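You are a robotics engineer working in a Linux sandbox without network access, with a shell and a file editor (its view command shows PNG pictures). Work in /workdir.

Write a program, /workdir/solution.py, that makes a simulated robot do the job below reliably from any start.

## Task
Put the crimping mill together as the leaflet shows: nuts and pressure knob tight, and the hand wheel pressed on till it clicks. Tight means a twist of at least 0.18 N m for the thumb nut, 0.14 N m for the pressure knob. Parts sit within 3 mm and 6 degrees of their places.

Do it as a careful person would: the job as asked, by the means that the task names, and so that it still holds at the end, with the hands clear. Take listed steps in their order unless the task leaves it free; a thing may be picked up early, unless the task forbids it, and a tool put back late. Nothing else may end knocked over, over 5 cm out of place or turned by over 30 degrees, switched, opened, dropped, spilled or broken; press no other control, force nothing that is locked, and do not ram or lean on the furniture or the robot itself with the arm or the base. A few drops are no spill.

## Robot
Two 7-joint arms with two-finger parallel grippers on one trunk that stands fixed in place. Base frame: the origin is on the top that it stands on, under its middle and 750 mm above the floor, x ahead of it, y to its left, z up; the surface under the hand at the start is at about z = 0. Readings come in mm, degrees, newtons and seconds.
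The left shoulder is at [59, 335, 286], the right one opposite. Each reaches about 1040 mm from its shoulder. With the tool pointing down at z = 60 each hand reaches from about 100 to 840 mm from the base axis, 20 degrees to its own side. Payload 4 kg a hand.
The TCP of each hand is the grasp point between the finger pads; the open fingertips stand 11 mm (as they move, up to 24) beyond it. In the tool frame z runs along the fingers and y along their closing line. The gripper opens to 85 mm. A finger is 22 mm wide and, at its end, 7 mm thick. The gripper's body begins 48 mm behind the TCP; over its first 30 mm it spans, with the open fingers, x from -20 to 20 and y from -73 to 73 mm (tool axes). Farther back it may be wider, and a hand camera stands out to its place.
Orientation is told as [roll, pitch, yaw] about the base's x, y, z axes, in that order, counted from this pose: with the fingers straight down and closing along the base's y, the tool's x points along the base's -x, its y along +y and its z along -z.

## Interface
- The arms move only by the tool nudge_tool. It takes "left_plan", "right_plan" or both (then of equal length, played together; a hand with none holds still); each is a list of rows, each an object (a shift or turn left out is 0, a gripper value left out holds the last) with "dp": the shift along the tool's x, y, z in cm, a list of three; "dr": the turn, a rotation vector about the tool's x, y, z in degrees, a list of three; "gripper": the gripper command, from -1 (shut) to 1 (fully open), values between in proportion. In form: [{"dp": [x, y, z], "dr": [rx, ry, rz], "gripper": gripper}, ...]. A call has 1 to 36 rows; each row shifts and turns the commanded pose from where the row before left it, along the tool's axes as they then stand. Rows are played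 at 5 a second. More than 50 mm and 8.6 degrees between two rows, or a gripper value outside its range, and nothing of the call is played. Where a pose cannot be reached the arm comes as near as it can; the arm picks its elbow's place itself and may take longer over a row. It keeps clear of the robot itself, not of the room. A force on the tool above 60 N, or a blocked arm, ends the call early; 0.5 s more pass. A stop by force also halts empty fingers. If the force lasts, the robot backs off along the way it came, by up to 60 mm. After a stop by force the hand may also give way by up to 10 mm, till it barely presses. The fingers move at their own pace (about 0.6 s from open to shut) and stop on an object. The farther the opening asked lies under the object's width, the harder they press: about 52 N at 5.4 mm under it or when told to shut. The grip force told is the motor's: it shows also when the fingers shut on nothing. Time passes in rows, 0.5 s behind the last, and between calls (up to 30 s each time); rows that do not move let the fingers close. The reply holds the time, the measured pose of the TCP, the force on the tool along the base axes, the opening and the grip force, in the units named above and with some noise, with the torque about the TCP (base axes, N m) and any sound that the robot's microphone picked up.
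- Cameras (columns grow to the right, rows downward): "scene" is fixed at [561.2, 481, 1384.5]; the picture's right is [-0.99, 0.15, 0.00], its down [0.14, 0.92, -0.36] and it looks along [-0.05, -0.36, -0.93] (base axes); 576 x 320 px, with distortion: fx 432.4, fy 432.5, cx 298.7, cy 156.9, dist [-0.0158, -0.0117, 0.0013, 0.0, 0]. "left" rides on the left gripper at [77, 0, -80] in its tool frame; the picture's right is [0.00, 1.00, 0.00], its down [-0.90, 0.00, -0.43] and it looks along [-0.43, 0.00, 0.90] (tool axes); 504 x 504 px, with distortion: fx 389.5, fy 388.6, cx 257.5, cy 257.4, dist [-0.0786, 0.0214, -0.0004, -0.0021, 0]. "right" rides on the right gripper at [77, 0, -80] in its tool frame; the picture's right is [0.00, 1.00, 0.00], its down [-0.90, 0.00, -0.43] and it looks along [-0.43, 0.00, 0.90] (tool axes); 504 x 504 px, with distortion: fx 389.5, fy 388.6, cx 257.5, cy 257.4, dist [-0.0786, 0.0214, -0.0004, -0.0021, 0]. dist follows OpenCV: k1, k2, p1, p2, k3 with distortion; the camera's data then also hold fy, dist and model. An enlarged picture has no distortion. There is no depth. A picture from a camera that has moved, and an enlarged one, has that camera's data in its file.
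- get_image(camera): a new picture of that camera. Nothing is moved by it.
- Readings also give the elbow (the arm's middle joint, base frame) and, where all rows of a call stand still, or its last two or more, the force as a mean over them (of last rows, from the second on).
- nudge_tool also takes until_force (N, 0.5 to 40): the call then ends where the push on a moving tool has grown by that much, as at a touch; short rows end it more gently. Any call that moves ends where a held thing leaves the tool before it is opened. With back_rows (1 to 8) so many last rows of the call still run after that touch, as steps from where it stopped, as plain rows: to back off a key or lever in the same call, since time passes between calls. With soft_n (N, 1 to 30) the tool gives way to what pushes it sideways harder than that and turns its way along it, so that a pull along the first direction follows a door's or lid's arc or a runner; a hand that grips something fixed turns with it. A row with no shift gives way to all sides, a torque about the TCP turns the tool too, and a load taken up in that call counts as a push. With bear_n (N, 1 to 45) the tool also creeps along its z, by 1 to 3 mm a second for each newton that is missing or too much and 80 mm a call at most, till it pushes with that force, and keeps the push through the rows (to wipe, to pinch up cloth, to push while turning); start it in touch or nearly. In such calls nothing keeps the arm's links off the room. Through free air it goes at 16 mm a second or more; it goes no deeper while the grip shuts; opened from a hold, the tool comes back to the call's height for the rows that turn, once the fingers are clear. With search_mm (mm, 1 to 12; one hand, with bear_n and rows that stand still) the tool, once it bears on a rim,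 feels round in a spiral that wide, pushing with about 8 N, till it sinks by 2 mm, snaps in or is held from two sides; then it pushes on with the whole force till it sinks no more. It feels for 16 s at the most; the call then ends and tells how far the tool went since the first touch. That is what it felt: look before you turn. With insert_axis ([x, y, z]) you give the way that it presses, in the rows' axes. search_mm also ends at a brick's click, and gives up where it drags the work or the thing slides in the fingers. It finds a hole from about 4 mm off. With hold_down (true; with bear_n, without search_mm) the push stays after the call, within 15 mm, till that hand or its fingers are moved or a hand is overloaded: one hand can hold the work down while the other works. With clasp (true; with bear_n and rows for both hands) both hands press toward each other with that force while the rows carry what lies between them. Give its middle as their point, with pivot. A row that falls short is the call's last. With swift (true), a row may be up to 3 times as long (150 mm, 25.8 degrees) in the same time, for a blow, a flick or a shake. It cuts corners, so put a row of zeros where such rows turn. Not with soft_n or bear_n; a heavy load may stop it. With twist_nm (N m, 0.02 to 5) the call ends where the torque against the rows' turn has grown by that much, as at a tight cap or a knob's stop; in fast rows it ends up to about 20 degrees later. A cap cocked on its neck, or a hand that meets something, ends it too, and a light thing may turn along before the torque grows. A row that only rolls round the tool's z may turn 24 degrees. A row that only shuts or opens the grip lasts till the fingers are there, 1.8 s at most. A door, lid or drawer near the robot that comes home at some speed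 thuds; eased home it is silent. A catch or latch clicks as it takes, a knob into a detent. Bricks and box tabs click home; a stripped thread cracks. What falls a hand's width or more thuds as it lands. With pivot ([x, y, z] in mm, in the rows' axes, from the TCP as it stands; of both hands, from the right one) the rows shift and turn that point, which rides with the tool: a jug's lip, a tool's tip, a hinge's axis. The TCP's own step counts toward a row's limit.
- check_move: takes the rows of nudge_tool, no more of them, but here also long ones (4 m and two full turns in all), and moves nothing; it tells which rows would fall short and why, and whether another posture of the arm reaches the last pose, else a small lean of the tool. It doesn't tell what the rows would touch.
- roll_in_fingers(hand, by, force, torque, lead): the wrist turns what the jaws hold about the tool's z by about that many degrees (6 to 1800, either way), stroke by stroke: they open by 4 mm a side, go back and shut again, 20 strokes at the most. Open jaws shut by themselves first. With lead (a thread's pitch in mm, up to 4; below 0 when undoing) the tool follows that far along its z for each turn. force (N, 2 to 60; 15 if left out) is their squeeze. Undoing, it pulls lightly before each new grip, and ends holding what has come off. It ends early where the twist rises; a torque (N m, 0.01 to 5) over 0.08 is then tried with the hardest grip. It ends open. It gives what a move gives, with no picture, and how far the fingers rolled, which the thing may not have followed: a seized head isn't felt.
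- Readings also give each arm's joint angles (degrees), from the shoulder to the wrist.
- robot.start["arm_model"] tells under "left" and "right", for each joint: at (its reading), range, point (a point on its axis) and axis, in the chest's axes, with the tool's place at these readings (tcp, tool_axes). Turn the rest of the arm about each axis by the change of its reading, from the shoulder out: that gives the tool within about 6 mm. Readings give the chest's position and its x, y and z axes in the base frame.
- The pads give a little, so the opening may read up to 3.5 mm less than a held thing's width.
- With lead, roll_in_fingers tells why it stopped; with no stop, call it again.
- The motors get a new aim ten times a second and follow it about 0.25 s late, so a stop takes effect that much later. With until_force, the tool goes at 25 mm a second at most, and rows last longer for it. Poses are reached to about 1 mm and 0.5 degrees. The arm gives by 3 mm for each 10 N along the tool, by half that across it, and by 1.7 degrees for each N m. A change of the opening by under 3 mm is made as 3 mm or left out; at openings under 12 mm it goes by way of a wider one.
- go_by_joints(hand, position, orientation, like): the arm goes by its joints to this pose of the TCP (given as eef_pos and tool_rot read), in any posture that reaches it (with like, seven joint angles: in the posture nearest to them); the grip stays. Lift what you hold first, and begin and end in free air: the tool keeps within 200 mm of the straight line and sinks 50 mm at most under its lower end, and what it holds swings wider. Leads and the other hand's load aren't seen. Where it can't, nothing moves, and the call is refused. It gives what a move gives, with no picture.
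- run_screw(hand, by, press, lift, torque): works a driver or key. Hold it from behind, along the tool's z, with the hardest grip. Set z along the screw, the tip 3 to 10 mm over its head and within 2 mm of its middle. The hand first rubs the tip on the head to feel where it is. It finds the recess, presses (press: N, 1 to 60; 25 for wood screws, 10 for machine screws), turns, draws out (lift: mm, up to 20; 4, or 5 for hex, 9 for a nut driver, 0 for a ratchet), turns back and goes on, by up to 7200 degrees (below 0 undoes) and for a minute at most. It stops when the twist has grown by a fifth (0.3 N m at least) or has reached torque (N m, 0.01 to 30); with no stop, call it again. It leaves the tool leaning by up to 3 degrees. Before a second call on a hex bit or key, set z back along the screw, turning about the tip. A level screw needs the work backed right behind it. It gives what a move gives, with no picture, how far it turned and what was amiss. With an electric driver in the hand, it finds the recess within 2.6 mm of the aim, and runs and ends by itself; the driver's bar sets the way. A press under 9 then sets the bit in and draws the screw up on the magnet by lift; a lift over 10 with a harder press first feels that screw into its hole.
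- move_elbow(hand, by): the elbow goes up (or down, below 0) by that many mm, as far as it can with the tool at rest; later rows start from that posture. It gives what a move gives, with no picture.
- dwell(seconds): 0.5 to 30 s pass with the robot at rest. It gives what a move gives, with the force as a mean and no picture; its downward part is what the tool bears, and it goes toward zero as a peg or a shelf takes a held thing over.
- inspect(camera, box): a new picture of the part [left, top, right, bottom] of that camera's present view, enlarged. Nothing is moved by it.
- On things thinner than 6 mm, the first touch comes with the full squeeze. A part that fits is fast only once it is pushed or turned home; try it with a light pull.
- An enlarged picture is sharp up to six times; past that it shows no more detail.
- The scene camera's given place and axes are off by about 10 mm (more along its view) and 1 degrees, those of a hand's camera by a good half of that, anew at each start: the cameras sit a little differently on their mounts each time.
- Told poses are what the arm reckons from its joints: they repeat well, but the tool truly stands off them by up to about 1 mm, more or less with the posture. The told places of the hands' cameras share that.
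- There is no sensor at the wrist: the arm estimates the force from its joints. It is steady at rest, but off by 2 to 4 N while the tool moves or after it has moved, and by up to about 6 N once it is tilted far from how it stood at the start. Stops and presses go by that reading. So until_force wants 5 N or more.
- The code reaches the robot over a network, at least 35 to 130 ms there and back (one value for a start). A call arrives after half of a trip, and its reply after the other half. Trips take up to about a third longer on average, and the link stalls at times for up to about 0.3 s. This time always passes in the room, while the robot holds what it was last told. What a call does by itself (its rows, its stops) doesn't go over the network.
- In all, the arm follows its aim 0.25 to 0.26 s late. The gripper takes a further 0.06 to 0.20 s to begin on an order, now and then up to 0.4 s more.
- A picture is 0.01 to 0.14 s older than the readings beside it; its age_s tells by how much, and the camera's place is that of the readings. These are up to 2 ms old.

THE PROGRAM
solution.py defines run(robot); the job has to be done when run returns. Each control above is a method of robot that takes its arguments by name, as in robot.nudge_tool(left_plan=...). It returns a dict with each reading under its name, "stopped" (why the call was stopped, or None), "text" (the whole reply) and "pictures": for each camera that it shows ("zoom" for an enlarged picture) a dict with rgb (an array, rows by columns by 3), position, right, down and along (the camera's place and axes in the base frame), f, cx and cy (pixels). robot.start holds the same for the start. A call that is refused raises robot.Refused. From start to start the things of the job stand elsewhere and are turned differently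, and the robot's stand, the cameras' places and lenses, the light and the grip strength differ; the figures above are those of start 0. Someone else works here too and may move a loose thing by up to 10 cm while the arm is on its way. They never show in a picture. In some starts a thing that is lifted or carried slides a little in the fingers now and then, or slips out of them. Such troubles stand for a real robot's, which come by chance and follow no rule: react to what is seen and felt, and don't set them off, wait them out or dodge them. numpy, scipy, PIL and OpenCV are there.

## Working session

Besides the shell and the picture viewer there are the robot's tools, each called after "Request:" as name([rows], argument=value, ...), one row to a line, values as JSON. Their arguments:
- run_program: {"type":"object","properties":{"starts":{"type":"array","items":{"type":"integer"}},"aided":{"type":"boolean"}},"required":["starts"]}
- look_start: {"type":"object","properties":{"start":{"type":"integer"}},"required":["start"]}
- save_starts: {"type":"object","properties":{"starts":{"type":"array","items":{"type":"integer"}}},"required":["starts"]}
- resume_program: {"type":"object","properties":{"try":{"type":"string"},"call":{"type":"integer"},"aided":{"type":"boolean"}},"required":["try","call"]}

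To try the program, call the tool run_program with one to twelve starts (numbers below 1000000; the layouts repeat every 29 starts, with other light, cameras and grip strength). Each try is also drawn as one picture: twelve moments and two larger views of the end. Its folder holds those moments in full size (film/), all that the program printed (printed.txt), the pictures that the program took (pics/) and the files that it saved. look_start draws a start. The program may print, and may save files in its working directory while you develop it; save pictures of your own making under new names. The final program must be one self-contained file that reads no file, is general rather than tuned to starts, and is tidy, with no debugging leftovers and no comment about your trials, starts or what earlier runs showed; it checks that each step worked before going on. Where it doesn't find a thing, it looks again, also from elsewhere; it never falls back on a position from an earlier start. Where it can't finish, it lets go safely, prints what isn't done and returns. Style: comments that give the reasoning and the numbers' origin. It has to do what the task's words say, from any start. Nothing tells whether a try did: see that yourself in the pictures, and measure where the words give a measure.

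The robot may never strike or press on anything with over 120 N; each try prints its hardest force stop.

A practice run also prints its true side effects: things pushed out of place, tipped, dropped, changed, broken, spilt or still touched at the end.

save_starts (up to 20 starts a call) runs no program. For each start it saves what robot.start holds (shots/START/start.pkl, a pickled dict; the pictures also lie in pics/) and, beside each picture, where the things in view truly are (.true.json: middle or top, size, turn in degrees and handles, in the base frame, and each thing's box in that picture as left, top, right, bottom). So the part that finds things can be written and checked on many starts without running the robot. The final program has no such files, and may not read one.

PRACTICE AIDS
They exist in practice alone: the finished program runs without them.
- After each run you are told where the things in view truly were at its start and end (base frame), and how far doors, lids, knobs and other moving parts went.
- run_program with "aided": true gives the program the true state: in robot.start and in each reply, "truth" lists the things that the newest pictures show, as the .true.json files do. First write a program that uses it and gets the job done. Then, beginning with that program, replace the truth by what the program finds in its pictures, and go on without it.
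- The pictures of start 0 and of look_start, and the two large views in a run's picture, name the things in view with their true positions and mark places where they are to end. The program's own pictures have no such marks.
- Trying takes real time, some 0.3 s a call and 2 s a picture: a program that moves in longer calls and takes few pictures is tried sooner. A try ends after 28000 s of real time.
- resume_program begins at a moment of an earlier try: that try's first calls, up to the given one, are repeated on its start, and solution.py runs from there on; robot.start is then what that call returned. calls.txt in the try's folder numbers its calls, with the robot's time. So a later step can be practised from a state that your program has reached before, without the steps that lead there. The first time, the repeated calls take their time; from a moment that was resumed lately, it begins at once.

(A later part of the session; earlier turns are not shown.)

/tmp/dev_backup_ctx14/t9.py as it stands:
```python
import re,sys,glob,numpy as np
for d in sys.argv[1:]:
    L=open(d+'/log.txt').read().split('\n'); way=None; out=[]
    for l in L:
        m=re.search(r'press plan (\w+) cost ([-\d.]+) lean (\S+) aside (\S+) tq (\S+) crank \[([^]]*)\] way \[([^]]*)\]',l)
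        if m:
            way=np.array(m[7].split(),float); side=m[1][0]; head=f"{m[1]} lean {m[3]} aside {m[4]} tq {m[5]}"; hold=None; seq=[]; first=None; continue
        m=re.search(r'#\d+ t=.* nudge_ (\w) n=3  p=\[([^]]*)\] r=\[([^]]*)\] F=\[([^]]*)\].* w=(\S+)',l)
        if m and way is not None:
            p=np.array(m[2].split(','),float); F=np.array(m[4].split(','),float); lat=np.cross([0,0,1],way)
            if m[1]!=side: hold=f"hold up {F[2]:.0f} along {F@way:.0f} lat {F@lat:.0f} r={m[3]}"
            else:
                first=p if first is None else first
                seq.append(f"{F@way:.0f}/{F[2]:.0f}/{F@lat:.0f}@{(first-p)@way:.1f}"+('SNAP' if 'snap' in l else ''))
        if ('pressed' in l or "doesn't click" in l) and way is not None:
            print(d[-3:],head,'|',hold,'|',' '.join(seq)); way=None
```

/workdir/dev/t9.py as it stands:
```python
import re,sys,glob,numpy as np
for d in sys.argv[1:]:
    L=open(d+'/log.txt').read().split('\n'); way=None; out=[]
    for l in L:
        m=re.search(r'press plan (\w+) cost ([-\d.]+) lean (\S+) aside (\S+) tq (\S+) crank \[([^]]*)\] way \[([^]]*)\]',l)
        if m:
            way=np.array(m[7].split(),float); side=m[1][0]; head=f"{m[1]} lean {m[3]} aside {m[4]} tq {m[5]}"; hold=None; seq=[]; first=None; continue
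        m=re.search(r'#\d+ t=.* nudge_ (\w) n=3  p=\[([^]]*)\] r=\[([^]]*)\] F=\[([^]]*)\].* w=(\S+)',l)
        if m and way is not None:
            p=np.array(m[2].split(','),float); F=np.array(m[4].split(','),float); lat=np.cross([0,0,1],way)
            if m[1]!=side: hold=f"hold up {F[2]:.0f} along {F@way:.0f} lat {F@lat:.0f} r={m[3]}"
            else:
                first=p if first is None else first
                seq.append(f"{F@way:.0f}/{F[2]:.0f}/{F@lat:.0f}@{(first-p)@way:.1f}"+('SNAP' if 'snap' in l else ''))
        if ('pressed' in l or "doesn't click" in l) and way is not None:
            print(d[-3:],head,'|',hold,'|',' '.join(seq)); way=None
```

Request:
run_program(starts=[174,175,176,178,179,180,181,182])

```text
start 174: the program ran to its end; ended at 1568 s after 665 calls; force stops 0; side effects: none; picture: runs/036_start174/film.png
truly, at the start (base frame, mm): mill frame middle [434.0, -98.0, 55.0], turned 158.0 degrees; low bearing middle [667.0, -142.0, 11.0], turned -153.0 degrees; low bearing middle [603.0, -192.0, 11.0], turned 96.0 degrees; middle bearing middle [771.0, -179.0, 19.0], turned -14.0 degrees; middle bearing middle [604.0, -124.0, 19.0], turned -136.0 degrees; top bearing middle [687.0, -96.0, 14.0], turned 91.0 degrees; top bearing middle [712.0, -240.0, 14.0], turned -44.0 degrees; lower roller middle [615.0, -276.0, 25.0], turned -135.0 degrees; upper roller middle [576.0, -332.0, 25.0], turned -135.0 degrees; pressure bar middle [246.0, 107.0, 18.0], turned 133.0 degrees; top yoke middle [190.0, 56.0, 18.0], turned 133.0 degrees; feed table middle [304.0, 154.0, 25.0], turned 133.0 degrees; delivery table middle [354.0, 200.0, 25.0], turned 133.0 degrees; paper guide middle [880.0, -252.0, 10.0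], turned -32.0 degrees; paper guide middle [763.0, -261.0, 15.0], turned -57.0 degrees; thumb nut middle [307.0, 266.0, 13.0], turned 157.0 degrees
truly, at the end (base frame, mm): mill frame middle [434.0, -98.0, 55.0], turned 158.0 degrees; low bearing middle [490.0, -121.0, 28.0], turned 158.0 degrees; middle bearing middle [490.0, -121.0, 48.0], turned -22.0 degrees; middle bearing middle [379.0, -75.0, 48.0], turned -22.0 degrees; top bearing middle [490.0, -121.0, 71.0], turned 158.0 degrees; lower roller middle [432.0, -97.0, 34.0], turned -112.0 degrees; upper roller middle [440.0, -100.0, 61.0], turned -112.0 degrees; pressure bar middle [434.0, -98.0, 84.0], turned -22.0 degrees; top yoke middle [433.0, -98.0, 94.0], turned 158.0 degrees; feed table middle [454.0, -50.0, 26.0], turned 158.0 degrees; delivery table middle [414.0, -146.0, 26.0], turned -22.0 degrees; paper guide middle [477.0, -56.0, 51.0], turned -22.0 degrees; paper guide middle [433.0, -38.0, 51.0], turned -22.0 degrees; thumb nut middle [482.0, -139.0, 105.0], turned -157.0 degrees; thumb nut middle [386.0, -57.0, 105.0], turned 149.0 degrees; pressure knob middle [433.0, -98.0, 106.0], turned 136.0 degrees
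[665] missing [] 1567.7 3627

start 175: the program ran to its end; ended at 1453 s after 594 calls; force stops 0; side effects: none; picture: runs/036_start175/film.png
truly, at the start (base frame, mm): mill frame middle [445.0, -24.0, 55.0], turned 99.0 degrees; low bearing middle [591.0, -267.0, 11.0], turned -167.0 degrees; low bearing middle [467.0, -309.0, 11.0], turned 78.0 degrees; middle bearing middle [537.0, -270.0, 19.0], turned -97.0 degrees; middle bearing middle [592.0, -316.0, 19.0], turned 13.0 degrees; top bearing middle [570.0, -417.0, 14.0], turned -52.0 degrees; top bearing middle [515.0, -401.0, 14.0], turned 102.0 degrees; lower roller middle [429.0, -352.0, 25.0], turned -173.0 degrees; upper roller middle [364.0, -371.0, 25.0], turned -173.0 degrees; pressure bar middle [454.0, 210.0, 18.0], turned 90.0 degrees; top yoke middle [379.0, 210.0, 18.0], turned 90.0 degrees; feed table middle [529.0, 205.0, 25.0], turned 90.0 degrees; delivery table middle [597.0, 205.0, 25.0], turned 90.0 degrees; paper guide middle [550.0, -351.0, 15.0], turned -24.0 degrees; paper guide middle [594.0, -480.0, 10.0], turned -83.0 degrees; thumb nut middle [506.0, 288.0, 13.0], turned 1.0 degrees
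truly, at the end (base frame, mm): mill frame middle [445.0, -24.0, 55.0], turned 100.0 degrees; low bearing middle [456.0, -83.0, 28.0], turned 100.0 degrees; middle bearing middle [455.0, -83.0, 48.0], turned 99.0 degrees; top bearing middle [456.0, -84.0, 71.0], turned 100.0 degrees; lower roller middle [446.0, -27.0, 34.0], turned 9.0 degrees; upper roller middle [445.0, -17.0, 61.0], turned -171.0 degrees; pressure bar middle [445.0, -25.0, 84.0], turned -81.0 degrees; top yoke middle [445.0, -24.0, 94.0], turned 99.0 degrees; feed table middle [394.0, -33.0, 26.0], turned -80.0 degrees; delivery table middle [497.0, -15.0, 26.0], turned 100.0 degrees; paper guide middle [395.0, -57.0, 51.0], turned 100.0 degrees; paper guide middle [387.0, -10.0, 51.0], turned -81.0 degrees; thumb nut middle [455.0, 38.0, 105.0], turned 138.0 degrees; thumb nut middle [436.0, -87.0, 105.0], turned -68.0 degrees; pressure knob middle [445.0, -24.0, 106.0], turned 103.0 degrees; hand wheel middle [460.0, -115.0, 34.0], turned 9.0 degrees
[594] missing [] 1453.3 3413

start 176: the program ran to its end; ended at 1596 s after 653 calls; force stops 0; side effects: none; picture: runs/036_start176/film.png
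truly, at the start (base frame, mm): mill frame middle [477.0, -14.0, 55.0], turned 20.0 degrees; low bearing middle [676.0, -118.0, 11.0], turned 175.0 degrees; low bearing middle [746.0, -203.0, 11.0], turned -130.0 degrees; middle bearing middle [728.0, -164.0, 19.0], turned 126.0 degrees; middle bearing middle [672.0, -185.0, 19.0], turned 113.0 degrees; top bearing middle [766.0, -239.0, 14.0], turned 121.0 degrees; top bearing middle [710.0, -259.0, 14.0], turned 136.0 degrees; lower roller middle [611.0, -266.0, 25.0], turned -139.0 degrees; upper roller middle [568.0, -318.0, 25.0], turned -139.0 degrees; pressure bar middle [258.0, 122.0, 18.0], turned 137.0 degrees; feed table middle [313.0, 174.0, 25.0], turned 137.0 degrees; delivery table middle [359.0, 224.0, 25.0], turned 137.0 degrees; paper guide middle [722.0, -300.0, 15.0], turned 106.0 degrees; paper guide middle [794.0, -342.0, 4.0], turned -41.0 degrees; thumb nut middle [288.0, 327.0, 13.0], turned 17.0 degrees; thumb nut middle [237.0, 231.0, 13.0], turned -162.0 degrees
truly, at the end (base frame, mm): mill frame middle [477.0, -14.0, 55.0], turned 20.0 degrees; low bearing middle [534.0, 6.0, 28.0], turned 20.0 degrees; low bearing middle [420.0, -34.0, 28.0], turned 20.0 degrees; middle bearing middle [421.0, -35.0, 48.0], turned 20.0 degrees; top bearing middle [420.0, -34.0, 71.0], turned 20.0 degrees; lower roller middle [474.0, -15.0, 34.0], turned -70.0 degrees; upper roller middle [483.0, -12.0, 61.0], turned -70.0 degrees; pressure bar middle [477.0, -14.0, 84.0], turned -160.0 degrees; top yoke middle [477.0, -13.0, 94.0], turned -160.0 degrees; feed table middle [459.0, 35.0, 26.0], turned -160.0 degrees; delivery table middle [494.0, -63.0, 26.0], turned -160.0 degrees; paper guide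 middle [480.0, 46.0, 51.0], turned -160.0 degrees; paper guide middle [436.0, 29.0, 51.0], turned -160.0 degrees; thumb nut middle [414.0, -15.0, 105.0], turned 105.0 degrees; thumb nut middle [540.0, -13.0, 105.0], turned -55.0 degrees; pressure knob middle [477.0, -13.0, 106.0], turned -10.0 degrees
[103] Trying again: the feed table has left the fingers.
[653] missing [] 1595.5 3645

start 178: the program ran to its end; ended at 2099 s after 910 calls; force stops 0; side effects: none; picture: runs/036_start178/film.png
truly, at the start (base frame, mm): mill frame middle [434.0, -94.0, 55.0], turned 136.0 degrees; low bearing middle [619.0, -193.0, 11.0], turned 109.0 degrees; low bearing middle [734.0, -161.0, 11.0], turned -173.0 degrees; middle bearing middle [818.0, -159.0, 14.0], turned -44.0 degrees; middle bearing middle [663.0, -131.0, 19.0], turned 115.0 degrees; top bearing middle [774.0, -249.0, 14.0], turned -170.0 degrees; top bearing middle [857.0, -275.0, 9.0], turned 137.0 degrees; lower roller middle [615.0, -276.0, 25.0], turned -135.0 degrees; upper roller middle [576.0, -332.0, 25.0], turned -135.0 degrees; pressure bar middle [258.0, 109.0, 18.0], turned 131.0 degrees; top yoke middle [201.0, 60.0, 18.0], turned 131.0 degrees; feed table middle [318.0, 155.0, 25.0], turned 131.0 degrees; delivery table middle [369.0, 200.0, 25.0], turned 131.0 degrees; paper guide middle [760.0, -122.0, 10.0], turned -127.0 degrees; paper guide middle [668.0, -206.0, 15.0], turned 129.0 degrees; thumb nut middle [282.0, 339.0, 13.0], turned 23.0 degrees
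truly, at the end (base frame, mm): mill frame middle [434.0, -95.0, 55.0], turned 136.0 degrees; low bearing middle [391.0, -53.0, 28.0], turned 137.0 degrees; low bearing middle [478.0, -136.0, 28.0], turned 136.0 degrees; middle bearing middle [478.0, -136.0, 48.0], turned 136.0 degrees; lower roller middle [432.0, -93.0, 34.0], turned -134.0 degrees; upper roller middle [439.0, -98.0, 61.0], turned -134.0 degrees; pressure bar middle [434.0, -95.0, 84.0], turned -44.0 degrees; top yoke middle [435.0, -94.0, 94.0], turned 136.0 degrees; feed table middle [470.0, -57.0, 26.0], turned 136.0 degrees; delivery table middle [398.0, -132.0, 26.0], turned -44.0 degrees; paper guide middle [454.0, -38.0, 51.0], turned -44.0 degrees; paper guide middle [489.0, -72.0, 51.0], turned 137.0 degrees; thumb nut middle [464.0, -151.0, 105.0], turned -177.0 degrees; thumb nut middle [405.0, -39.0, 105.0], turned -61.0 degrees; pressure knob middle [435.0, -94.0, 106.0], turned -95.0 degrees; hand wheel middle [367.0, -31.0, 34.0], turned -134.0 degrees
[46] Trying again: the right hand stays 38 mm and 12 degrees short of its goal.
[142] Trying again: the delivery table has left the fingers.
[184] Trying again: the delivery table isn't seen where it lay.
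[209] Trying again: the delivery table isn't seen where it lay.
[234] Trying again: the delivery table isn't seen where it lay.
[335] Trying again: the paper guide has left the fingers.
[408] Trying again: the low bearing has left the fingers.
[810] Trying again: the hand wheel isn't seen in its seat.
[910] missing [] 2099.1 4400

start 179: the program ran to its end; ended at 1601 s after 658 calls; force stops 0; side effects: none; picture: runs/036_start179/film.png
truly, at the start (base frame, mm): mill frame middle [556.0, 1.0, 55.0], turned 40.0 degrees; low bearing middle [632.0, -253.0, 11.0], turned 88.0 degrees; low bearing middle [642.0, -147.0, 6.0], turned -91.0 degrees; middle bearing middle [540.0, -275.0, 19.0], turned -25.0 degrees; middle bearing middle [561.0, -317.0, 19.0], turned 98.0 degrees; top bearing middle [546.0, -367.0, 14.0], turned -132.0 degrees; top bearing middle [598.0, -382.0, 14.0], turned -19.0 degrees; lower roller middle [481.0, -322.0, 25.0], turned -177.0 degrees; upper roller middle [415.0, -337.0, 25.0], turned -177.0 degrees; pressure bar middle [520.0, 238.0, 18.0], turned 92.0 degrees; top yoke middle [445.0, 235.0, 18.0], turned 92.0 degrees; feed table middle [595.0, 237.0, 25.0], turned 92.0 degrees; delivery table middle [663.0, 239.0, 25.0], turned 92.0 degrees; paper guide middle [532.0, -227.0, 9.0], turned 118.0 degrees; paper guide middle [652.0, -327.0, 15.0], turned -143.0 degrees; thumb nut middle [597.0, 353.0, 13.0], turned 147.0 degrees
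truly, at the end (base frame, mm): mill frame middle [556.0, 2.0, 55.0], turned 40.0 degrees; low bearing middle [511.0, -37.0, 28.0], turned -140.0 degrees; upper roller middle [561.0, 5.0, 61.0], turned -49.0 degrees; pressure bar middle [556.0, 2.0, 84.0], turned -140.0 degrees; top yoke middle [556.0, 1.0, 94.0], turned -139.0 degrees; feed table middle [522.0, 41.0, 26.0], turned -140.0 degrees; delivery table middle [589.0, -38.0, 26.0], turned -140.0 degrees; paper guide middle [502.0, 28.0, 51.0], turned -140.0 degrees; paper guide middle [539.0, 59.0, 51.0], turned -140.0 degrees; thumb nut middle [497.0, -22.0, 105.0], turned 104.0 degrees; thumb nut middle [615.0, 25.0, 105.0], turned -109.0 degrees; pressure knob middle [556.0, 1.0, 106.0], turned 154.0 degrees; hand wheel middle [486.0, -58.0, 34.0], turned 130.0 degrees
[98] Trying again: the feed table has left the fingers.
[116] Trying again: the feed table isn't seen where it lay.
[658] missing [] 1600.8 3643

start 180: the program ran to its end; ended at 1538 s after 661 calls; force stops 0; side effects: none; picture: runs/036_start180/film.png
truly, at the start (base frame, mm): mill frame middle [582.0, -204.0, 55.0], turned -128.0 degrees; low bearing middle [692.0, -420.0, 6.0], turned -4.0 degrees; low bearing middle [574.0, -487.0, 11.0], turned 76.0 degrees; middle bearing middle [651.0, -475.0, 19.0], turned -7.0 degrees; middle bearing middle [605.0, -423.0, 19.0], turned -135.0 degrees; top bearing middle [649.0, -532.0, 14.0], turned 57.0 degrees; top bearing middle [564.0, -611.0, 16.0], turned -164.0 degrees; lower roller middle [483.0, -457.0, 25.0], turned -177.0 degrees; upper roller middle [417.0, -471.0, 25.0], turned -177.0 degrees; pressure bar middle [501.0, 46.0, 18.0], turned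 87.0 degrees; top yoke middle [427.0, 49.0, 18.0], turned 87.0 degrees; feed table middle [624.0, 143.0, 25.0], turned 20.0 degrees; delivery table middle [606.0, 50.0, 25.0], turned -178.0 degrees; paper guide middle [548.0, -543.0, 15.0], turned 30.0 degrees; paper guide middle [655.0, -386.0, 15.0], turned 86.0 degrees; thumb nut middle [674.0, 259.0, 8.0], turned 8.0 degrees
truly, at the end (base frame, mm): mill frame middle [582.0, -204.0, 55.0], turned -128.0 degrees; low bearing middle [545.0, -251.0, 28.0], turned 52.0 degrees; middle bearing middle [545.0, -251.0, 48.0], turned -128.0 degrees; top bearing middle [545.0, -251.0, 71.0], turned 52.0 degrees; lower roller middle [580.0, -206.0, 34.0], turned -38.0 degrees; upper roller middle [586.0, -199.0, 61.0], turned -38.0 degrees; pressure bar middle [582.0, -204.0, 84.0], turned -128.0 degrees; top yoke middle [582.0, -204.0, 94.0], turned 52.0 degrees; feed table middle [541.0, -172.0, 26.0], turned -128.0 degrees; delivery table middle [623.0, -236.0, 26.0], turned -128.0 degrees; paper guide middle [524.0, -189.0, 51.0], turned 52.0 degrees; paper guide middle [554.0, -151.0, 51.0], turned 52.0 degrees; thumb nut middle [634.0, -169.0, 105.0], turned -82.0 degrees; thumb nut middle [529.0, -239.0, 105.0], turned -160.0 degrees; pressure knob middle [582.0, -204.0, 106.0], turned 27.0 degrees; hand wheel middle [525.0, -276.0, 34.0], turned -38.0 degrees
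[140] Trying again: the paper guide has left the fingers.
[661] missing [] 1538.4 3452

start 181: the program ran to its end; ended at 1780 s after 748 calls; force stops 0; side effects: none; picture: runs/036_start181/film.png
truly, at the start (base frame, mm): mill frame middle [432.0, 0.0, 55.0], turned 58.0 degrees; low bearing middle [625.0, -53.0, 11.0], turned -158.0 degrees; low bearing middle [601.0, -110.0, 11.0], turned -166.0 degrees; middle bearing middle [831.0, -134.0, 19.0], turned -126.0 degrees; middle bearing middle [690.0, -117.0, 19.0], turned -103.0 degrees; top bearing middle [789.0, -110.0, 14.0], turned -30.0 degrees; top bearing middle [705.0, -170.0, 14.0], turned 148.0 degrees; lower roller middle [610.0, -198.0, 25.0], turned -127.0 degrees; upper roller middle [579.0, -258.0, 25.0], turned -127.0 degrees; pressure bar middle [257.0, 181.0, 18.0], turned 135.0 degrees; top yoke middle [204.0, 127.0, 18.0], turned 135.0 degrees; feed table middle [313.0, 230.0, 25.0], turned 135.0 degrees; delivery table middle [256.0, 374.0, 25.0], turned -49.0 degrees; paper guide middle [649.0, -153.0, 15.0], turned 83.0 degrees; paper guide middle [760.0, -205.0, 16.0], turned 143.0 degrees; thumb nut middle [229.0, 270.0, 13.0], turned 125.0 degrees
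truly, at the end (base frame, mm): mill frame middle [432.0, 0.0, 55.0], turned 58.0 degrees; low bearing middle [464.0, 51.0, 28.0], turned -122.0 degrees; top bearing middle [464.0, 51.0, 71.0], turned 59.0 degrees; upper roller middle [436.0, 5.0, 61.0], turned -32.0 degrees; top yoke middle [433.0, 0.0, 94.0], turned 58.0 degrees; feed table middle [389.0, 27.0, 26.0], turned -122.0 degrees; delivery table middle [477.0, -28.0, 26.0], turned -122.0 degrees; paper guide middle [374.0, 8.0, 51.0], turned 58.0 degrees; paper guide middle [399.0, 49.0, 51.0], turned -122.0 degrees; thumb nut middle [481.0, 40.0, 105.0], turned -166.0 degrees; thumb nut middle [384.0, -41.0, 105.0], turned 124.0 degrees; pressure knob middle [433.0, 0.0, 106.0], turned 13.0 degrees; hand wheel middle [384.0, -78.0, 34.0], turned 148.0 degrees
[374] Trying again: the fingers shut to 0.0 mm on the top bearing, which is 18.8 mm wide.
[384] Trying again: the top bearing isn't seen where it lay.
[748] missing [] 1779.7 3928

start 182: the program ran to its end; ended at 1940 s after 770 calls; force stops 0; side effects: none; picture: runs/036_start182/film.png
truly, at the start (base frame, mm): mill frame middle [512.0, 21.0, 55.0], turned 34.0 degrees; low bearing middle [628.0, -370.0, 11.0], turned -157.0 degrees; low bearing middle [557.0, -218.0, 11.0], turned 92.0 degrees; middle bearing middle [645.0, -258.0, 19.0], turned 93.0 degrees; middle bearing middle [619.0, -196.0, 19.0], turned 175.0 degrees; top bearing middle [551.0, -324.0, 14.0], turned 80.0 degrees; top bearing middle [564.0, -184.0, 14.0], turned 94.0 degrees; lower roller middle [474.0, -275.0, 25.0], turned 177.0 degrees; upper roller middle [407.0, -283.0, 25.0], turned 177.0 degrees; pressure bar middle [508.0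, 242.0, 18.0], turned 93.0 degrees; top yoke middle [434.0, 239.0, 18.0], turned 93.0 degrees; feed table middle [584.0, 241.0, 25.0], turned 93.0 degrees; delivery table middle [652.0, 244.0, 25.0], turned 93.0 degrees; paper guide middle [595.0, -280.0, 15.0], turned -34.0 degrees; paper guide middle [433.0, -181.0, 9.0], turned -79.0 degrees; thumb nut middle [599.0, 346.0, 13.0], turned 42.0 degrees
truly, at the end (base frame, mm): mill frame middle [512.0, 21.0, 55.0], turned 34.0 degrees; low bearing middle [462.0, -13.0, 28.0], turned 34.0 degrees; middle bearing middle [462.0, -13.0, 48.0], turned -146.0 degrees; top bearing middle [462.0, -13.0, 71.0], turned -146.0 degrees; lower roller middle [510.0, 19.0, 34.0], turned -56.0 degrees; upper roller middle [517.0, 24.0, 61.0], turned -56.0 degrees; pressure bar middle [512.0, 21.0, 84.0], turned 34.0 degrees; top yoke middle [512.0, 21.0, 94.0], turned -146.0 degrees; feed table middle [483.0, 64.0, 26.0], turned -146.0 degrees; delivery table middle [541.0, -22.0, 26.0], turned 34.0 degrees; paper guide middle [462.0, 53.0, 51.0], turned -146.0 degrees; thumb nut middle [573.0, 38.0, 105.0], turned -136.0 degrees; thumb nut middle [451.0, 4.0, 105.0], turned 41.0 degrees; pressure knob middle [512.0, 21.0, 106.0], turned -24.0 degrees; hand wheel middle [436.0, -31.0, 34.0], turned 124.0 degrees
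[172] Trying again: the paper guide isn't seen where it lay.
[202] Trying again: the fingers shut to 0.0 mm on the paper guide, which is 38 mm wide.
[242] Trying again: the paper guide has left the fingers.
[289] Trying again: the paper guide isn't seen where it lay.
[770] missing [] 1939.7 4045
```

```bash
cd /workdir/runs; for d in 036_start*; do echo "=== $d"; grep -E 'NOTE' $d/log.txt | grep -v 'heard' | cut -c1-220; grep -h 'NOTE' $d/log.txt | grep heard | grep -o "heard[^']*" | sort | uniq -c | tr '\n' ';'; echo; done; python3 /workdir/dev/t9.py 036_start* 2>&1 | cut -c1-250
```

```text
=== 036_start174
      1 heard: snap;
=== 036_start175
      1 heard: snap;
=== 036_start176
      1 heard: snap;
=== 036_start178
      1 heard: snap;
=== 036_start179
      1 heard: snap;
=== 036_start180
      1 heard: snap;
=== 036_start181
      1 heard: snap;
=== 036_start182
      1 heard: snap;
174 left lean 28 aside -10 tq 5.8 | hold up 2 along -1 lat -2 r=0.0, -24.0, 157.7 | 7/3/-1@0.0 13/5/-1@0.4 19/7/-2@0.7 24/7/-2@1.7SNAP -1/2/-0@0.8
175 right lean 52 aside -20 tq 7.0 | hold up 0 along -2 lat -3 r=-0.1, -24.1, -80.7 | 6/3/-0@0.0 12/4/-1@0.4 16/5/-1@1.5SNAP 3/1/1@1.1
176 right lean 36 aside 40 tq 8.3 | hold up 1 along 0 lat 1 r=0.0, -23.9, -160.5 | 7/0/0@0.0 14/1/0@0.3 22/3/-1@1.5SNAP -1/-1/2@-1.1
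178 left lean 20 aside -20 tq 6.1 | hold up 30 along -6 lat 2 r=-1.4, -22.7, 136.7 | 7/2/0@0.0 15/5/2@0.6 20/7/3@0.9 28/9/3@1.0 34/10/4@2.1SNAP 0/2/1@-0.8
179 right lean 20 aside 30 tq 7.2 | hold up 0 along 0 lat 0 r=0.0, -24.0, -139.6 | 11/1/0@0.0 17/4/-2@0.1 25/6/-1@0.5 31/8/-2@0.9 37/12/-4@1.9SNAP 2/-2/-0@-1.9
180 right lean 28 aside -10 tq 7.0 | hold up 0 along 1 lat -0 r=17.5, -17.0, -130.6 | 7/2/1@0.0 13/3/1@0.4 18/5/1@1.4SNAP -0/1/1@0.6
181 right lean 20 aside -10 tq 4.6 | hold up -1 along 0 lat -1 r=-0.1, -23.8, -121.9 | 10/0/2@0.0 17/3/2@0.6 23/5/3@0.8 28/8/1@1.9SNAP -1/-1/0@-0.8
182 right lean 20 aside 20 tq 6.0 | hold up 0 along -0 lat -1 r=0.1, -23.9, -146.1 | 6/1/-0@0.0 15/4/-0@0.5 20/7/-1@0.8 28/10/-2@1.1 35/13/-2@2.1SNAP -1/0/-2@-0.7
```

```bash
cd /workdir/runs; f() { sed -n "/== $2/,/== $3/p" $1/log.txt | grep -v '^      #' | grep -vE '^   (frame True)' | grep -vE "read .* merit 0\.[0-4]" | cut -c1-160; }; echo 178; f 036_start178 "delivery table" "paper guide" | head -60; f 036_start178 "hand wheel" "XXX" | head -40; grep -E '#4[0-6] ' 036_start178/log.txt | cut -c1-330
```

```text
178
== delivery table at call 132 t 288.4 real 1072 cpu 237
   read delivery table merit 0.96 at [367.4 200.2  24.4] tilt 0 moved [ 2.64  1.15 -0.9  -0.3  -0.28 -0.07]
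   plan delivery table  right cost 0.2 drop 0.0 tilt 0 lean 0 hold 1.00 w 50
!! Trying again: the delivery table has left the fingers.
== delivery table at call 146 t 311.3 real 1101 cpu 239
   read delivery table merit 0.85 at [ 400.9 -241.2   20. ] tilt 179
   read delivery table merit 0.85 at [ 400.9 -241.2   20. ] tilt 179
   read delivery table merit 0.85 at [ 400.9 -241.2   20. ] tilt 179
   sought delivery table
   read delivery table merit 0.80 at [ 401.4 -241.7   20.5] tilt 180 moved [ 0.94 -0.28 -0.47  0.03 -0.86  0.04]
   plan delivery table PARK 74[310.29 170.    41.54] right cost 17.1 drop 0.0 tilt 50 lean 56 hold 0.59 w 34
   load firm 0.57 n 344 slid 0.90 SLID moved [-0.63  0.14  2.89  0.19 -1.07  0.29]
   load firm 0.90 n 358 slid 0.92  moved [ 0.23  0.31  1.56  0.31 -1.03  0.35]
!! Trying again: the delivery table isn't seen where it lay.
== delivery table at call 192 t 426.0 real 1304 cpu 293
   read delivery table merit 0.83 at [332.9 170.7  46.5] tilt 74
   sought delivery table
!! Trying again: the delivery table isn't seen where it lay.
== delivery table at call 217 t 468.9 real 1359 cpu 304
   read delivery table merit 0.67 at [332.9 170.5  46.1] tilt 73
   read delivery table merit 0.66 at [332.8 170.5  46. ] tilt 74
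   sought delivery table
!! Trying again: the delivery table isn't seen where it lay.
== delivery table at call 244 t 523.2 real 1439 cpu 324
   read delivery table merit 0.76 at [332.6 170.2  45.6] tilt 73
   read delivery table merit 0.76 at [332.6 170.2  45.6] tilt 73
   sought delivery table
   read delivery table merit 0.56 at [331.1 169.8  46.6] tilt 73 moved [-1.5  -0.32 -1.18  0.29  0.05 -0.14]
   plan delivery table PARK 74[477.07  65.14  36.54] right cost 10.5 drop 0.0 tilt 2 lean 1 hold 0.80 w 34
   load firm 0.93 n 322 slid 0.95  moved [-0.17  0.17  0.53 -0.05  0.07 -0.32]
   read delivery table merit 0.80 at [460.3  74.8  41.8] tilt 74 moved [-0.24 -0.36  0.15  0.1   0.04 -0.04]
   plan delivery table  right cost 4.9 drop 0.0 tilt 49 lean 25 hold 1.00 w 50
   load firm 1.00 n 103 slid 1.00  moved [ 0.04  0.18  0.43 -0.12  0.06  0.02]
   load firm 1.00 n 103 slid 1.00  moved [ 0.01 -0.   -0.03 -0.04 -0.03  0.05]
   inserted [-0.31  0.13  0.35 -0.07  0.24 -0.19]
   seat delivery table off [-0.25 -0.22  0.01 -0.11  0.36 -0.02] 8 [(1.0, 216, 6.0), (1.0, 216, 6.0), (1.0, 216, 6.0)]
== paper guide at call 299 t 636.9 real 1604 cpu 360
== hand wheel at call 743 t 1775.1 real 3765 cpu 459
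   read hand wheel merit 0.85 at [120.1 159.8  31.7] tilt 5 moved [ 1.18 -1.25  1.37  4.49 -0.61  0.03]
   plan hand wheel  right cost 3.3 drop 0.0 tilt 15 lean 31 hold 1.00 w 45.6
   load firm 0.52 n 368 slid 0.94 SLID moved [-2.62  0.2   6.48  0.24  1.94 -0.56]
   load firm 0.50 n 367 slid 0.92 SLID moved [-2.67  0.17  6.73  0.25  2.02 -0.53]
   load firm 0.86 n 385 slid 0.87  moved [-0.   -0.    0.01  0.26 -0.21 -0.49]
   load firm 0.86 n 386 slid 0.88  moved [ 0.05 -0.06 -0.07 -0.01 -0.14 -0.03]
   load firm 0.88 n 385 slid 0.88  moved [ 0.03  0.05  0.04 -0.    0.01  0.05]
   load firm 0.86 n 386 slid 0.88  moved [-0.05 -0.07 -0.06 -0.01  0.02 -0.05]
   load firm 0.89 n 386 slid 0.88  moved [ 0.12 -0.01  0.01 -0.03 -0.18  0.02]
   load firm 0.86 n 386 slid 0.87  moved [ 0.01 -0.01 -0.04 -0.02 -0.08  0.  ]
   load firm 0.85 n 385 slid 0.86  moved [-0.15  0.05  0.04  0.1   0.34 -0.01]
   inserted [-0.3   1.31 -0.58  0.24  0.13  0.23]
   seat hand wheel off [ -0.39  -0.05  -0.09 178.29   2.13  -1.13] 105 [(0.18, 1510, 34.0), (0.17, 1520, 33.9), (0.16, 1520, 34.0)]
!! Trying again: the hand wheel isn't seen in its seat.
== hand wheel at call 814 t 1876.3 real 3941 cpu 478
   seat hand wheel off [-0.81 -0.19  0.32  0.45 -0.04  0.27] 105 [(0.2, 1448, 36.2), (0.19, 1477, 37.4), (0.18, 1398, 34.0)]
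   read hand wheel merit 0.70 at [360.6 -16.9   8.5] tilt 63
   read hand wheel merit 0.70 at [360.6 -16.9   8.5] tilt 63
   read hand wheel merit 0.64 at [363.3 -19.9   8.1] tilt 65
   sought hand wheel
   read hand wheel merit 0.77 at [361.5 -16.7   8. ] tilt 63 moved [ 0.08 -0.16 -1.12 -1.2  -0.92 -1.31]
   plan hand wheel PARK 7[539.    11.93  22.63] left cost 11.5 drop 0.0 tilt 32 lean 55 hold 0.42 w 45.6
   load firm 0.24 n 436 slid 0.46 SLID moved [-12.99   0.41   8.3   -0.12  21.35   0.37]
   load firm 0.26 n 443 slid 0.49 SLID moved [-13.12   0.4    8.47  -0.14  21.48   0.36]
   read hand wheel merit 0.85 at [529.6   1.8  21.1] tilt 7 moved [ 5.72 -2.41 -2.29 28.04 -1.16  0.42]
   plan hand wheel  left cost 1.7 drop 0.0 tilt 16 lean 21 hold 1.00 w 45.6
   load firm 0.80 n 317 slid 0.86  moved [ 0.05 -0.17  0.69 -0.26 -0.25  0.  ]
   load firm 0.91 n 200 slid 0.84  moved [-0.09 -0.2   0.27 -0.03  1.02  0.29]
   inserted [-0.16  0.01 -0.04 -0.22  0.14  0.05]
   seat hand wheel off [-0.26  0.14 -0.55  1.3   2.25  0.45] 35 [(0.88, 242, 35.6), (0.88, 240, 33.4), (0.82, 244, 35.9)]
   press plan left cost -0.1 lean 20 aside -20 tq 6.1 crank [0.04 0.69 0.72] way [-0.72  0.69 -0.  ] tcp [351.78 -23.24  50.52]
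   NOTE #898 left F=[-27.9, 20.8, 10.5] ['heard: snap']
   pressed
!! missing [] 2099.1 4400
      #41 t=69.8 real=2.1 nudge_ r n=9  p=[418.3, -49.3, 204.0] r=[-1.6, -2.4, -57.3] F=[-0.4, -0.9, 0.3] M=[0.06, 0.05, -0.08] w=85.1 g=0.2 ['right hand out of reach, approached as far as the arm can: row 6 (row 6: joint 1 at its end (1 is at the shoulder); short by 9.0 mm and 3.0 degrees)']
      #42 t=70.8 real=0.8 move_e r n=0 {'by': 300} p=[417.6, -49.4, 204.4] r=[-1.7, -2.5, -57.3] F=[-1.3, -1.5, -1.0] M=[0.15, -0.04, -0.14] w=85.1 g=0.1 ['right hand out of reach, approached as far as the arm can: row 1']
      #43 t=71.6 real=0.9 nudge_ r n=3  p=[417.7, -49.4, 204.2] r=[-1.7, -2.5, -57.3] F=[-1.3, -1.5, -0.9] M=[0.15, -0.04, -0.13] w=85.1 g=0.0 ['right hand out of reach, approached as far as the arm can: row 1 (row 1: joint 1 at its end (1 is at the shoulder); short by 24.0 mm and 8.0 degrees)']
      #44 t=72.6 real=0.8 move_e r n=0 {'by': 300} p=[417.7, -49.4, 204.3] r=[-1.7, -2.5, -57.3] F=[-1.3, -1.6, -0.9] M=[0.15, -0.05, -0.13] w=85.1 g=0.0 ['right hand out of reach, approached as far as the arm can: row 1']
      #45 t=73.4 real=0.7 nudge_ r n=3  p=[417.7, -49.4, 204.3] r=[-1.7, -2.5, -57.3] F=[-1.3, -1.6, -0.9] M=[0.16, -0.05, -0.13] w=85.1 g=0.1 ['right hand out of reach, approached as far as the arm can: row 1 (row 1: joint 1 at its end (1 is at the shoulder); short by 24.0 mm and 8.0 degrees)']
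      #46 t=74.3 real=0.8 move_e r n=0 {'by': 300} p=[417.7, -49.4, 204.3] r=[-1.7, -2.5, -57.3] F=[-1.4, -1.6, -0.9] M=[0.15, -0.06, -0.13] w=85.1 g=0.1 ['right hand out of reach, approached as far as the arm can: row 1']
```

```bash
cd /workdir/runs/036_start178; ls | grep -E 's01[78]|s02[0-6]|s07[4-9]|s08[01]'; sed -n '/== hand wheel at call 743/,/isn.t seen in its seat/p' log.txt | grep -vE '^   (frame True)' | cut -c1-200 | sed -n 8,70p
```

```text
s0172_load.jpg
s0184_examdeliverytable.jpg
s0209_examdeliverytable.jpg
s0234_examdeliverytable.jpg
s0262_examdeliverytable.jpg
s0743_seatpressureknob.jpg
s0749_examhandwheel.jpg
s0761_load.jpg
s0764_load.jpg
s0765_frame.jpg
s0768_load.jpg
s0775_load.jpg
s0778_load.jpg
s0785_load.jpg
s0788_load.jpg
s0795_load.jpg
s0798_load.jpg
s0810_seathandwheel.jpg
      #750 t=1796.0 real=2.3 nudge_ r n=1  p=[122.7, 152.4, 93.0] r=[15.0, -9.8, -51.7] F=[-1.9, -0.4, -0.7] M=[0.23, -0.17, 0.09] w=54.7 g=0.1 
      #751 t=1797.1 real=1.0 nudge_ r n=2  p=[117.1, 150.2, 82.9] r=[10.6, -10.0, -50.5] F=[-3.0, -0.2, -2.5] M=[0.09, -0.23, 0.15] w=54.7 g=0.0 
      #752 t=1799.8 real=2.3 nudge_ r n=10 {'until_force': 8} p=[121.9, 154.4, 47.0] r=[10.7, -10.0, -50.4] F=[-2.2, -2.4, 0.5] M=[0.44, -0.18, 0.08] w=54.7 g=0.1  j=[76, 47, -25, 96, 44, 51, 4]
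      #753 t=1801.5 real=2.2 nudge_ r n=1  p=[122.0, 154.4, 47.0] r=[10.7, -10.0, -50.4] F=[-2.1, -2.0, 1.0] M=[0.36, -0.13, 0.06] w=45.1 g=46.3 
      #754 t=1803.5 real=2.7 nudge_ r n=7  p=[116.9, 149.5, 87.4] r=[10.7, -10.0, -50.4] F=[-2.0, -2.2, -0.3] M=[0.29, -0.09, 0.01] w=45.1 g=46.3 
      #755 t=1806.2 real=3.9 nudge_ r n=10  p=[361.5, -11.0, 157.0] r=[-30.4, -8.5, -39.1] F=[-1.1, 0.2, -0.4] M=[-0.08, -0.02, 0.04] w=42.9 g=46.2  j=[36, 53, -34, 68, 27, 98, 69]
      #756 t=1808.2 real=2.7 move_e r n=0 {'by': 300} p=[361.4, -10.9, 156.9] r=[-30.3, -8.6, -39.1] F=[-1.5, -0.2, -0.7] M=[0.05, 0.0, -0.01] w=42.9 g=46.0 ['right hand out of reach, approached as fa
      #758 t=1809.8 real=2.1 nudge_ r n=4  p=[359.2, -11.8, 86.2] r=[-30.3, -8.6, -39.1] F=[0.0, 1.1, -0.6] M=[-0.17, 0.07, 0.1] w=42.9 g=46.0 
      #759 t=1811.1 real=1.5 nudge_ r n=3  p=[359.4, -11.3, 46.9] r=[-30.3, -8.6, -39.1] F=[0.8, 0.7, 1.3] M=[0.12, 0.15, -0.05] w=42.9 g=46.1 
   load firm 0.52 n 368 slid 0.94 SLID moved [-2.62  0.2   6.48  0.24  1.94 -0.56]
      #762 t=1813.2 real=2.4 nudge_ r n=3  p=[359.7, -11.1, 61.4] r=[-30.3, -8.6, -39.1] F=[-1.8, 0.8, -2.9] M=[-0.26, -0.05, -0.04] w=42.9 g=46.4 
   load firm 0.50 n 367 slid 0.92 SLID moved [-2.67  0.17  6.73  0.25  2.02 -0.53]
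      #765 t=1815.3 real=2.2 nudge_ r n=3  p=[359.6, -11.2, 47.7] r=[-30.3, -8.6, -39.1] F=[-2.4, -0.1, 1.6] M=[0.14, -0.06, 0.29] w=42.9 g=46.1 
      #766 t=1816.7 real=1.7 nudge_ r n=2  p=[362.8, -10.6, 53.1] r=[-30.1, -10.8, -38.4] F=[-2.3, 0.5, -0.7] M=[-0.17, -0.01, -0.03] w=42.4 g=46.0 
   load firm 0.86 n 385 slid 0.87  moved [-0.   -0.    0.01  0.26 -0.21 -0.49]
      #769 t=1819.1 real=5.8 nudge_ r n=6 {'until_force': 8} p=[370.4, -16.7, 52.7] r=[-30.1, -10.3, -38.8] F=[-2.1, 2.7, 1.2] M=[-0.16, 0.12, -0.05] w=42.4 g=45.8 ["stopped in row 6 (right hand): the
      #770 t=1820.9 real=7.2 nudge_ r n=5 {'until_force': 10} p=[370.2, -16.9, 52.6] r=[-29.5, -10.1, -38.8] F=[-3.2, 1.7, 0.9] M=[-0.04, -0.02, -0.01] w=42.4 g=45.3 ["stopped in row 5 (right hand): t
      #771 t=1822.5 real=2.9 nudge_ r n=5 {'until_force': 12} p=[359.5, -5.9, 52.3] r=[-29.5, -10.1, -38.8] F=[-1.2, 1.8, -1.9] M=[-0.26, -0.02, 0.0] w=42.4 g=45.4 
      #772 t=1824.2 real=2.4 nudge_ r n=5  p=[358.5, -6.5, 72.9] r=[-29.9, -10.5, -38.7] F=[-2.0, -0.4, -0.6] M=[0.03, -0.17, 0.04] w=42.4 g=45.4 
      #773 t=1825.2 real=1.4 nudge_ r n=2  p=[358.7, -6.5, 52.8] r=[-30.0, -11.0, -39.2] F=[-2.1, 1.0, 0.2] M=[-0.1, -0.15, 0.27] w=42.4 g=45.2 
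   load firm 0.86 n 386 slid 0.88  moved [ 0.05 -0.06 -0.07 -0.01 -0.14 -0.03]
      #776 t=1826.8 real=1.7 nudge_ r n=2  p=[363.3, -10.6, 51.9] r=[-29.9, -10.5, -39.2] F=[-1.3, -1.1, -0.6] M=[0.14, 0.15, -0.09] w=42.4 g=45.1 
   load firm 0.88 n 385 slid 0.88  moved [ 0.03  0.05  0.04 -0.    0.01  0.05]
      #779 t=1829.2 real=5.6 nudge_ r n=6 {'until_force': 8} p=[370.4, -17.5, 52.6] r=[-29.8, -10.0, -39.2] F=[-2.8, 1.3, -1.4] M=[-0.23, -0.04, 0.08] w=42.4 g=45.7 ["stopped in row 6 (right hand): th
      #780 t=1830.9 real=6.9 nudge_ r n=5 {'until_force': 10} p=[370.4, -17.7, 52.6] r=[-29.8, -9.6, -39.1] F=[-2.5, 1.7, -1.7] M=[-0.28, 0.05, 0.07] w=42.4 g=45.5 ["stopped in row 5 (right hand): the
      #781 t=1832.5 real=3.0 nudge_ r n=5 {'until_force': 12} p=[359.9, -6.7, 52.5] r=[-29.8, -9.6, -39.0] F=[-2.1, 0.4, -0.7] M=[0.07, -0.15, 0.12] w=42.4 g=45.9 
      #782 t=1834.2 real=2.2 nudge_ r n=5  p=[359.0, -6.3, 71.6] r=[-29.8, -10.6, -39.0] F=[-1.5, 0.5, -0.6] M=[-0.07, -0.01, 0.32] w=42.4 g=45.6 
      #783 t=1835.2 real=1.3 nudge_ r n=2  p=[358.6, -6.7, 52.2] r=[-29.8, -10.6, -39.0] F=[-1.6, 1.0, -1.0] M=[-0.19, 0.0, 0.19] w=42.4 g=45.5 
   load firm 0.86 n 386 slid 0.88  moved [-0.05 -0.07 -0.06 -0.01  0.02 -0.05]
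      #786 t=1836.9 real=1.9 nudge_ r n=2  p=[362.6, -10.6, 52.2] r=[-29.8, -10.6, -39.0] F=[-2.3, 1.9, -0.1] M=[-0.31, -0.04, 0.2] w=42.4 g=45.7 
   load firm 0.89 n 386 slid 0.88  moved [ 0.12 -0.01  0.01 -0.03 -0.18  0.02]
      #789 t=1839.4 real=5.5 nudge_ r n=6 {'until_force': 8} p=[370.7, -16.7, 53.0] r=[-29.7, -10.0, -39.0] F=[-1.7, 1.3, -1.7] M=[-0.24, 0.12, 0.04] w=42.4 g=45.7 ["stopped in row 6 (right hand): the
      #790 t=1841.0 real=6.9 nudge_ r n=5 {'until_force': 10} p=[370.7, -17.0, 53.1] r=[-29.7, -9.6, -38.9] F=[-8.3, 8.1, -1.6] M=[-0.09, 0.28, -0.09] w=42.4 g=45.2 
      #791 t=1842.6 real=4.7 nudge_ r n=5 {'until_force': 12} p=[364.0, -10.6, 53.5] r=[-29.8, -10.4, -38.9] F=[-0.7, 0.2, -1.3] M=[0.03, 0.09, -0.03] w=42.4 g=45.1 
      #792 t=1844.3 real=2.2 nudge_ r n=5  p=[358.8, -6.5, 72.1] r=[-30.1, -10.3, -39.3] F=[-2.2, 1.1, 0.8] M=[-0.1, -0.17, 0.25] w=42.4 g=46.1 
      #793 t=1845.3 real=1.3 nudge_ r n=2  p=[358.4, -7.0, 52.0] r=[-30.0, -10.4, -39.4] F=[-2.6, 1.7, -1.4] M=[-0.12, -0.12, 0.15] w=42.4 g=45.3 
   load firm 0.86 n 386 slid 0.87  moved [ 0.01 -0.01 -0.04 -0.02 -0.08  0.  ]
      #796 t=1846.9 real=1.8 nudge_ r n=2  p=[363.5, -11.2, 51.6] r=[-29.9, -10.4, -39.4] F=[-2.9, 2.9, 0.9] M=[-0.19, -0.24, 0.26] w=42.4 g=45.7 
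   load firm 0.85 n 385 slid 0.86  moved [-0.15  0.05  0.04  0.1   0.34 -0.01]
      #799 t=1850.0 real=7.4 nudge_ r n=6 {'until_force': 8} p=[375.4, -22.9, 51.0] r=[-30.1, -10.9, -38.9] F=[-3.5, 0.4, -2.4] M=[-0.34, -0.11, 0.13] w=42.4 g=45.5 
   inserted [-0.3   1.31 -0.58  0.24  0.13  0.23]
      #800 t=1851.5 real=4.7 nudge_ r n=1  p=[375.2, -22.1, 51.4] r=[-30.0, -10.9, -38.9] F=[-1.4, 0.6, 0.1] M=[-0.14, 0.01, 0.12] w=50.4 g=0.0 
      #801 t=1854.9 real=3.4 nudge_ r n=14  p=[414.3, 16.7, 150.6] r=[-29.8, -10.8, -39.0] F=[-2.6, 0.8, -0.4] M=[-0.17, -0.05, 0.08] w=50.4 g=0.1  j=[49, 56, -2, 53, 12, 101, 86]
      #802 t=1856.6 real=1.3 nudge_ r n=1  p=[414.2, 16.8, 150.4] r=[-29.9, -10.8, -39.0] F=[-2.6, 0.8, -0.4] M=[-0.18, -0.05, 0.08] w=85.1 g=0.1 
      #805 t=1860.8 real=3.5 nudge_ r n=8  p=[336.6, -21.6, 129.7] r=[13.1, -7.2, -61.1] F=[-1.7, -0.1, -0.9] M=[0.07, -0.19, -0.04] w=85.1 g=0.1 
      #808 t=1866.4 real=4.2 nudge_ r n=7  p=[333.5, 14.0, 118.4] r=[25.4, -16.7, -103.8] F=[-1.5, 0.3, -1.8] M=[-0.05, -0.13, 0.04] w=85.1 g=0.1 
   seat hand wheel off [ -0.39  -0.05  -0.09 178.29   2.13  -1.13] 105 [(0.18, 1510, 34.0), (0.17, 1520, 33.9), (0.16, 1520, 34.0)]
!! Trying again: the hand wheel isn't seen in its seat.
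```

```bash
cd /workdir/runs/036_start178; python3 - <<'EOF'
import cv2,numpy as np
a=[cv2.imread(f) for f in ('s0768_load.jpg','s0798_load.jpg')]
b=cv2.imread('s0810_seathandwheel.jpg')
cv2.imwrite('/tmp/o.png',np.vstack([cv2.resize(np.hstack(a),(1600,400)),cv2.resize(b,(1600,400)),cv2.resize(np.hstack([cv2.imread('s0184_examdeliverytable.jpg'),cv2.imread('s0209_examdeliverytable.jpg')]),(1600,400))]))
EOF
grep -E '#80[0-9] ' log.txt | cut -c1-100; grep -n "inspect" calls.txt | awk '$1>=790 && $1<=812' | head -3; grep -E "read delivery|plan delivery" log.txt | sed -n 1,200p | grep moved | cut -c1-150; grep -n "WHEEL" /workdir/dev/m1_parts.py
```

```text
      #800 t=1851.5 real=4.7 nudge_ r n=1  p=[375.2, -22.1, 51.4] r=[-30.0, -10.9, -38.9] F=[-1.4, 0
      #801 t=1854.9 real=3.4 nudge_ r n=14  p=[414.3, 16.7, 150.6] r=[-29.8, -10.8, -39.0] F=[-2.6, 
      #802 t=1856.6 real=1.3 nudge_ r n=1  p=[414.2, 16.8, 150.4] r=[-29.9, -10.8, -39.0] F=[-2.6, 0
      #805 t=1860.8 real=3.5 nudge_ r n=8  p=[336.6, -21.6, 129.7] r=[13.1, -7.2, -61.1] F=[-1.7, -0
      #808 t=1866.4 real=4.2 nudge_ r n=7  p=[333.5, 14.0, 118.4] r=[25.4, -16.7, -103.8] F=[-1.5, 0
80:80 156.3 s inspect
794:794 1845.5 s inspect
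795:795 1845.6 s inspect
   read delivery table merit 0.96 at [367.4 200.2  24.4] tilt 0 moved [ 2.64  1.15 -0.9  -0.3  -0.28 -0.07]
   read delivery table merit 0.80 at [ 401.4 -241.7   20.5] tilt 180 moved [ 0.94 -0.28 -0.47  0.03 -0.86  0.04]
   read delivery table merit 0.38 at [331.8 170.5  46.6] tilt 73 moved [ 1.32  0.21  1.13 -0.45 -0.19 -0.07]
   read delivery table merit 0.45 at [331.7 170.4  46.5] tilt 74 moved [-0.57 -0.06 -1.21  0.49  0.41 -0.18]
   read delivery table merit 0.41 at [331.9 170.5  46.9] tilt 74 moved [-1.19  0.4  -0.7   1.05  0.39  0.19]
   read delivery table merit 0.56 at [331.1 169.8  46.6] tilt 73 moved [-1.5  -0.32 -1.18  0.29  0.05 -0.14]
   read delivery table merit 0.80 at [460.3  74.8  41.8] tilt 74 moved [-0.24 -0.36  0.15  0.1   0.04 -0.04]
329:WHEEL = Kind("hand wheel", wheel_shape(), "pale", all_round(EX), [Faces(EY, 45.6, ORIGIN, (6, 0, 3), 72)],
332:WHEEL.rests = [rest for rest in WHEEL.rests if abs(rest[2, 1]) < 0.2]       # propped on its crank askew, it rolls on
334:PARTS = (FEED, DELIVERY, GUIDE, LOW, LOWER, MIDDLE, UPPER, TOP, BAR, YOKE, NUT, KNOB, WHEEL)
```

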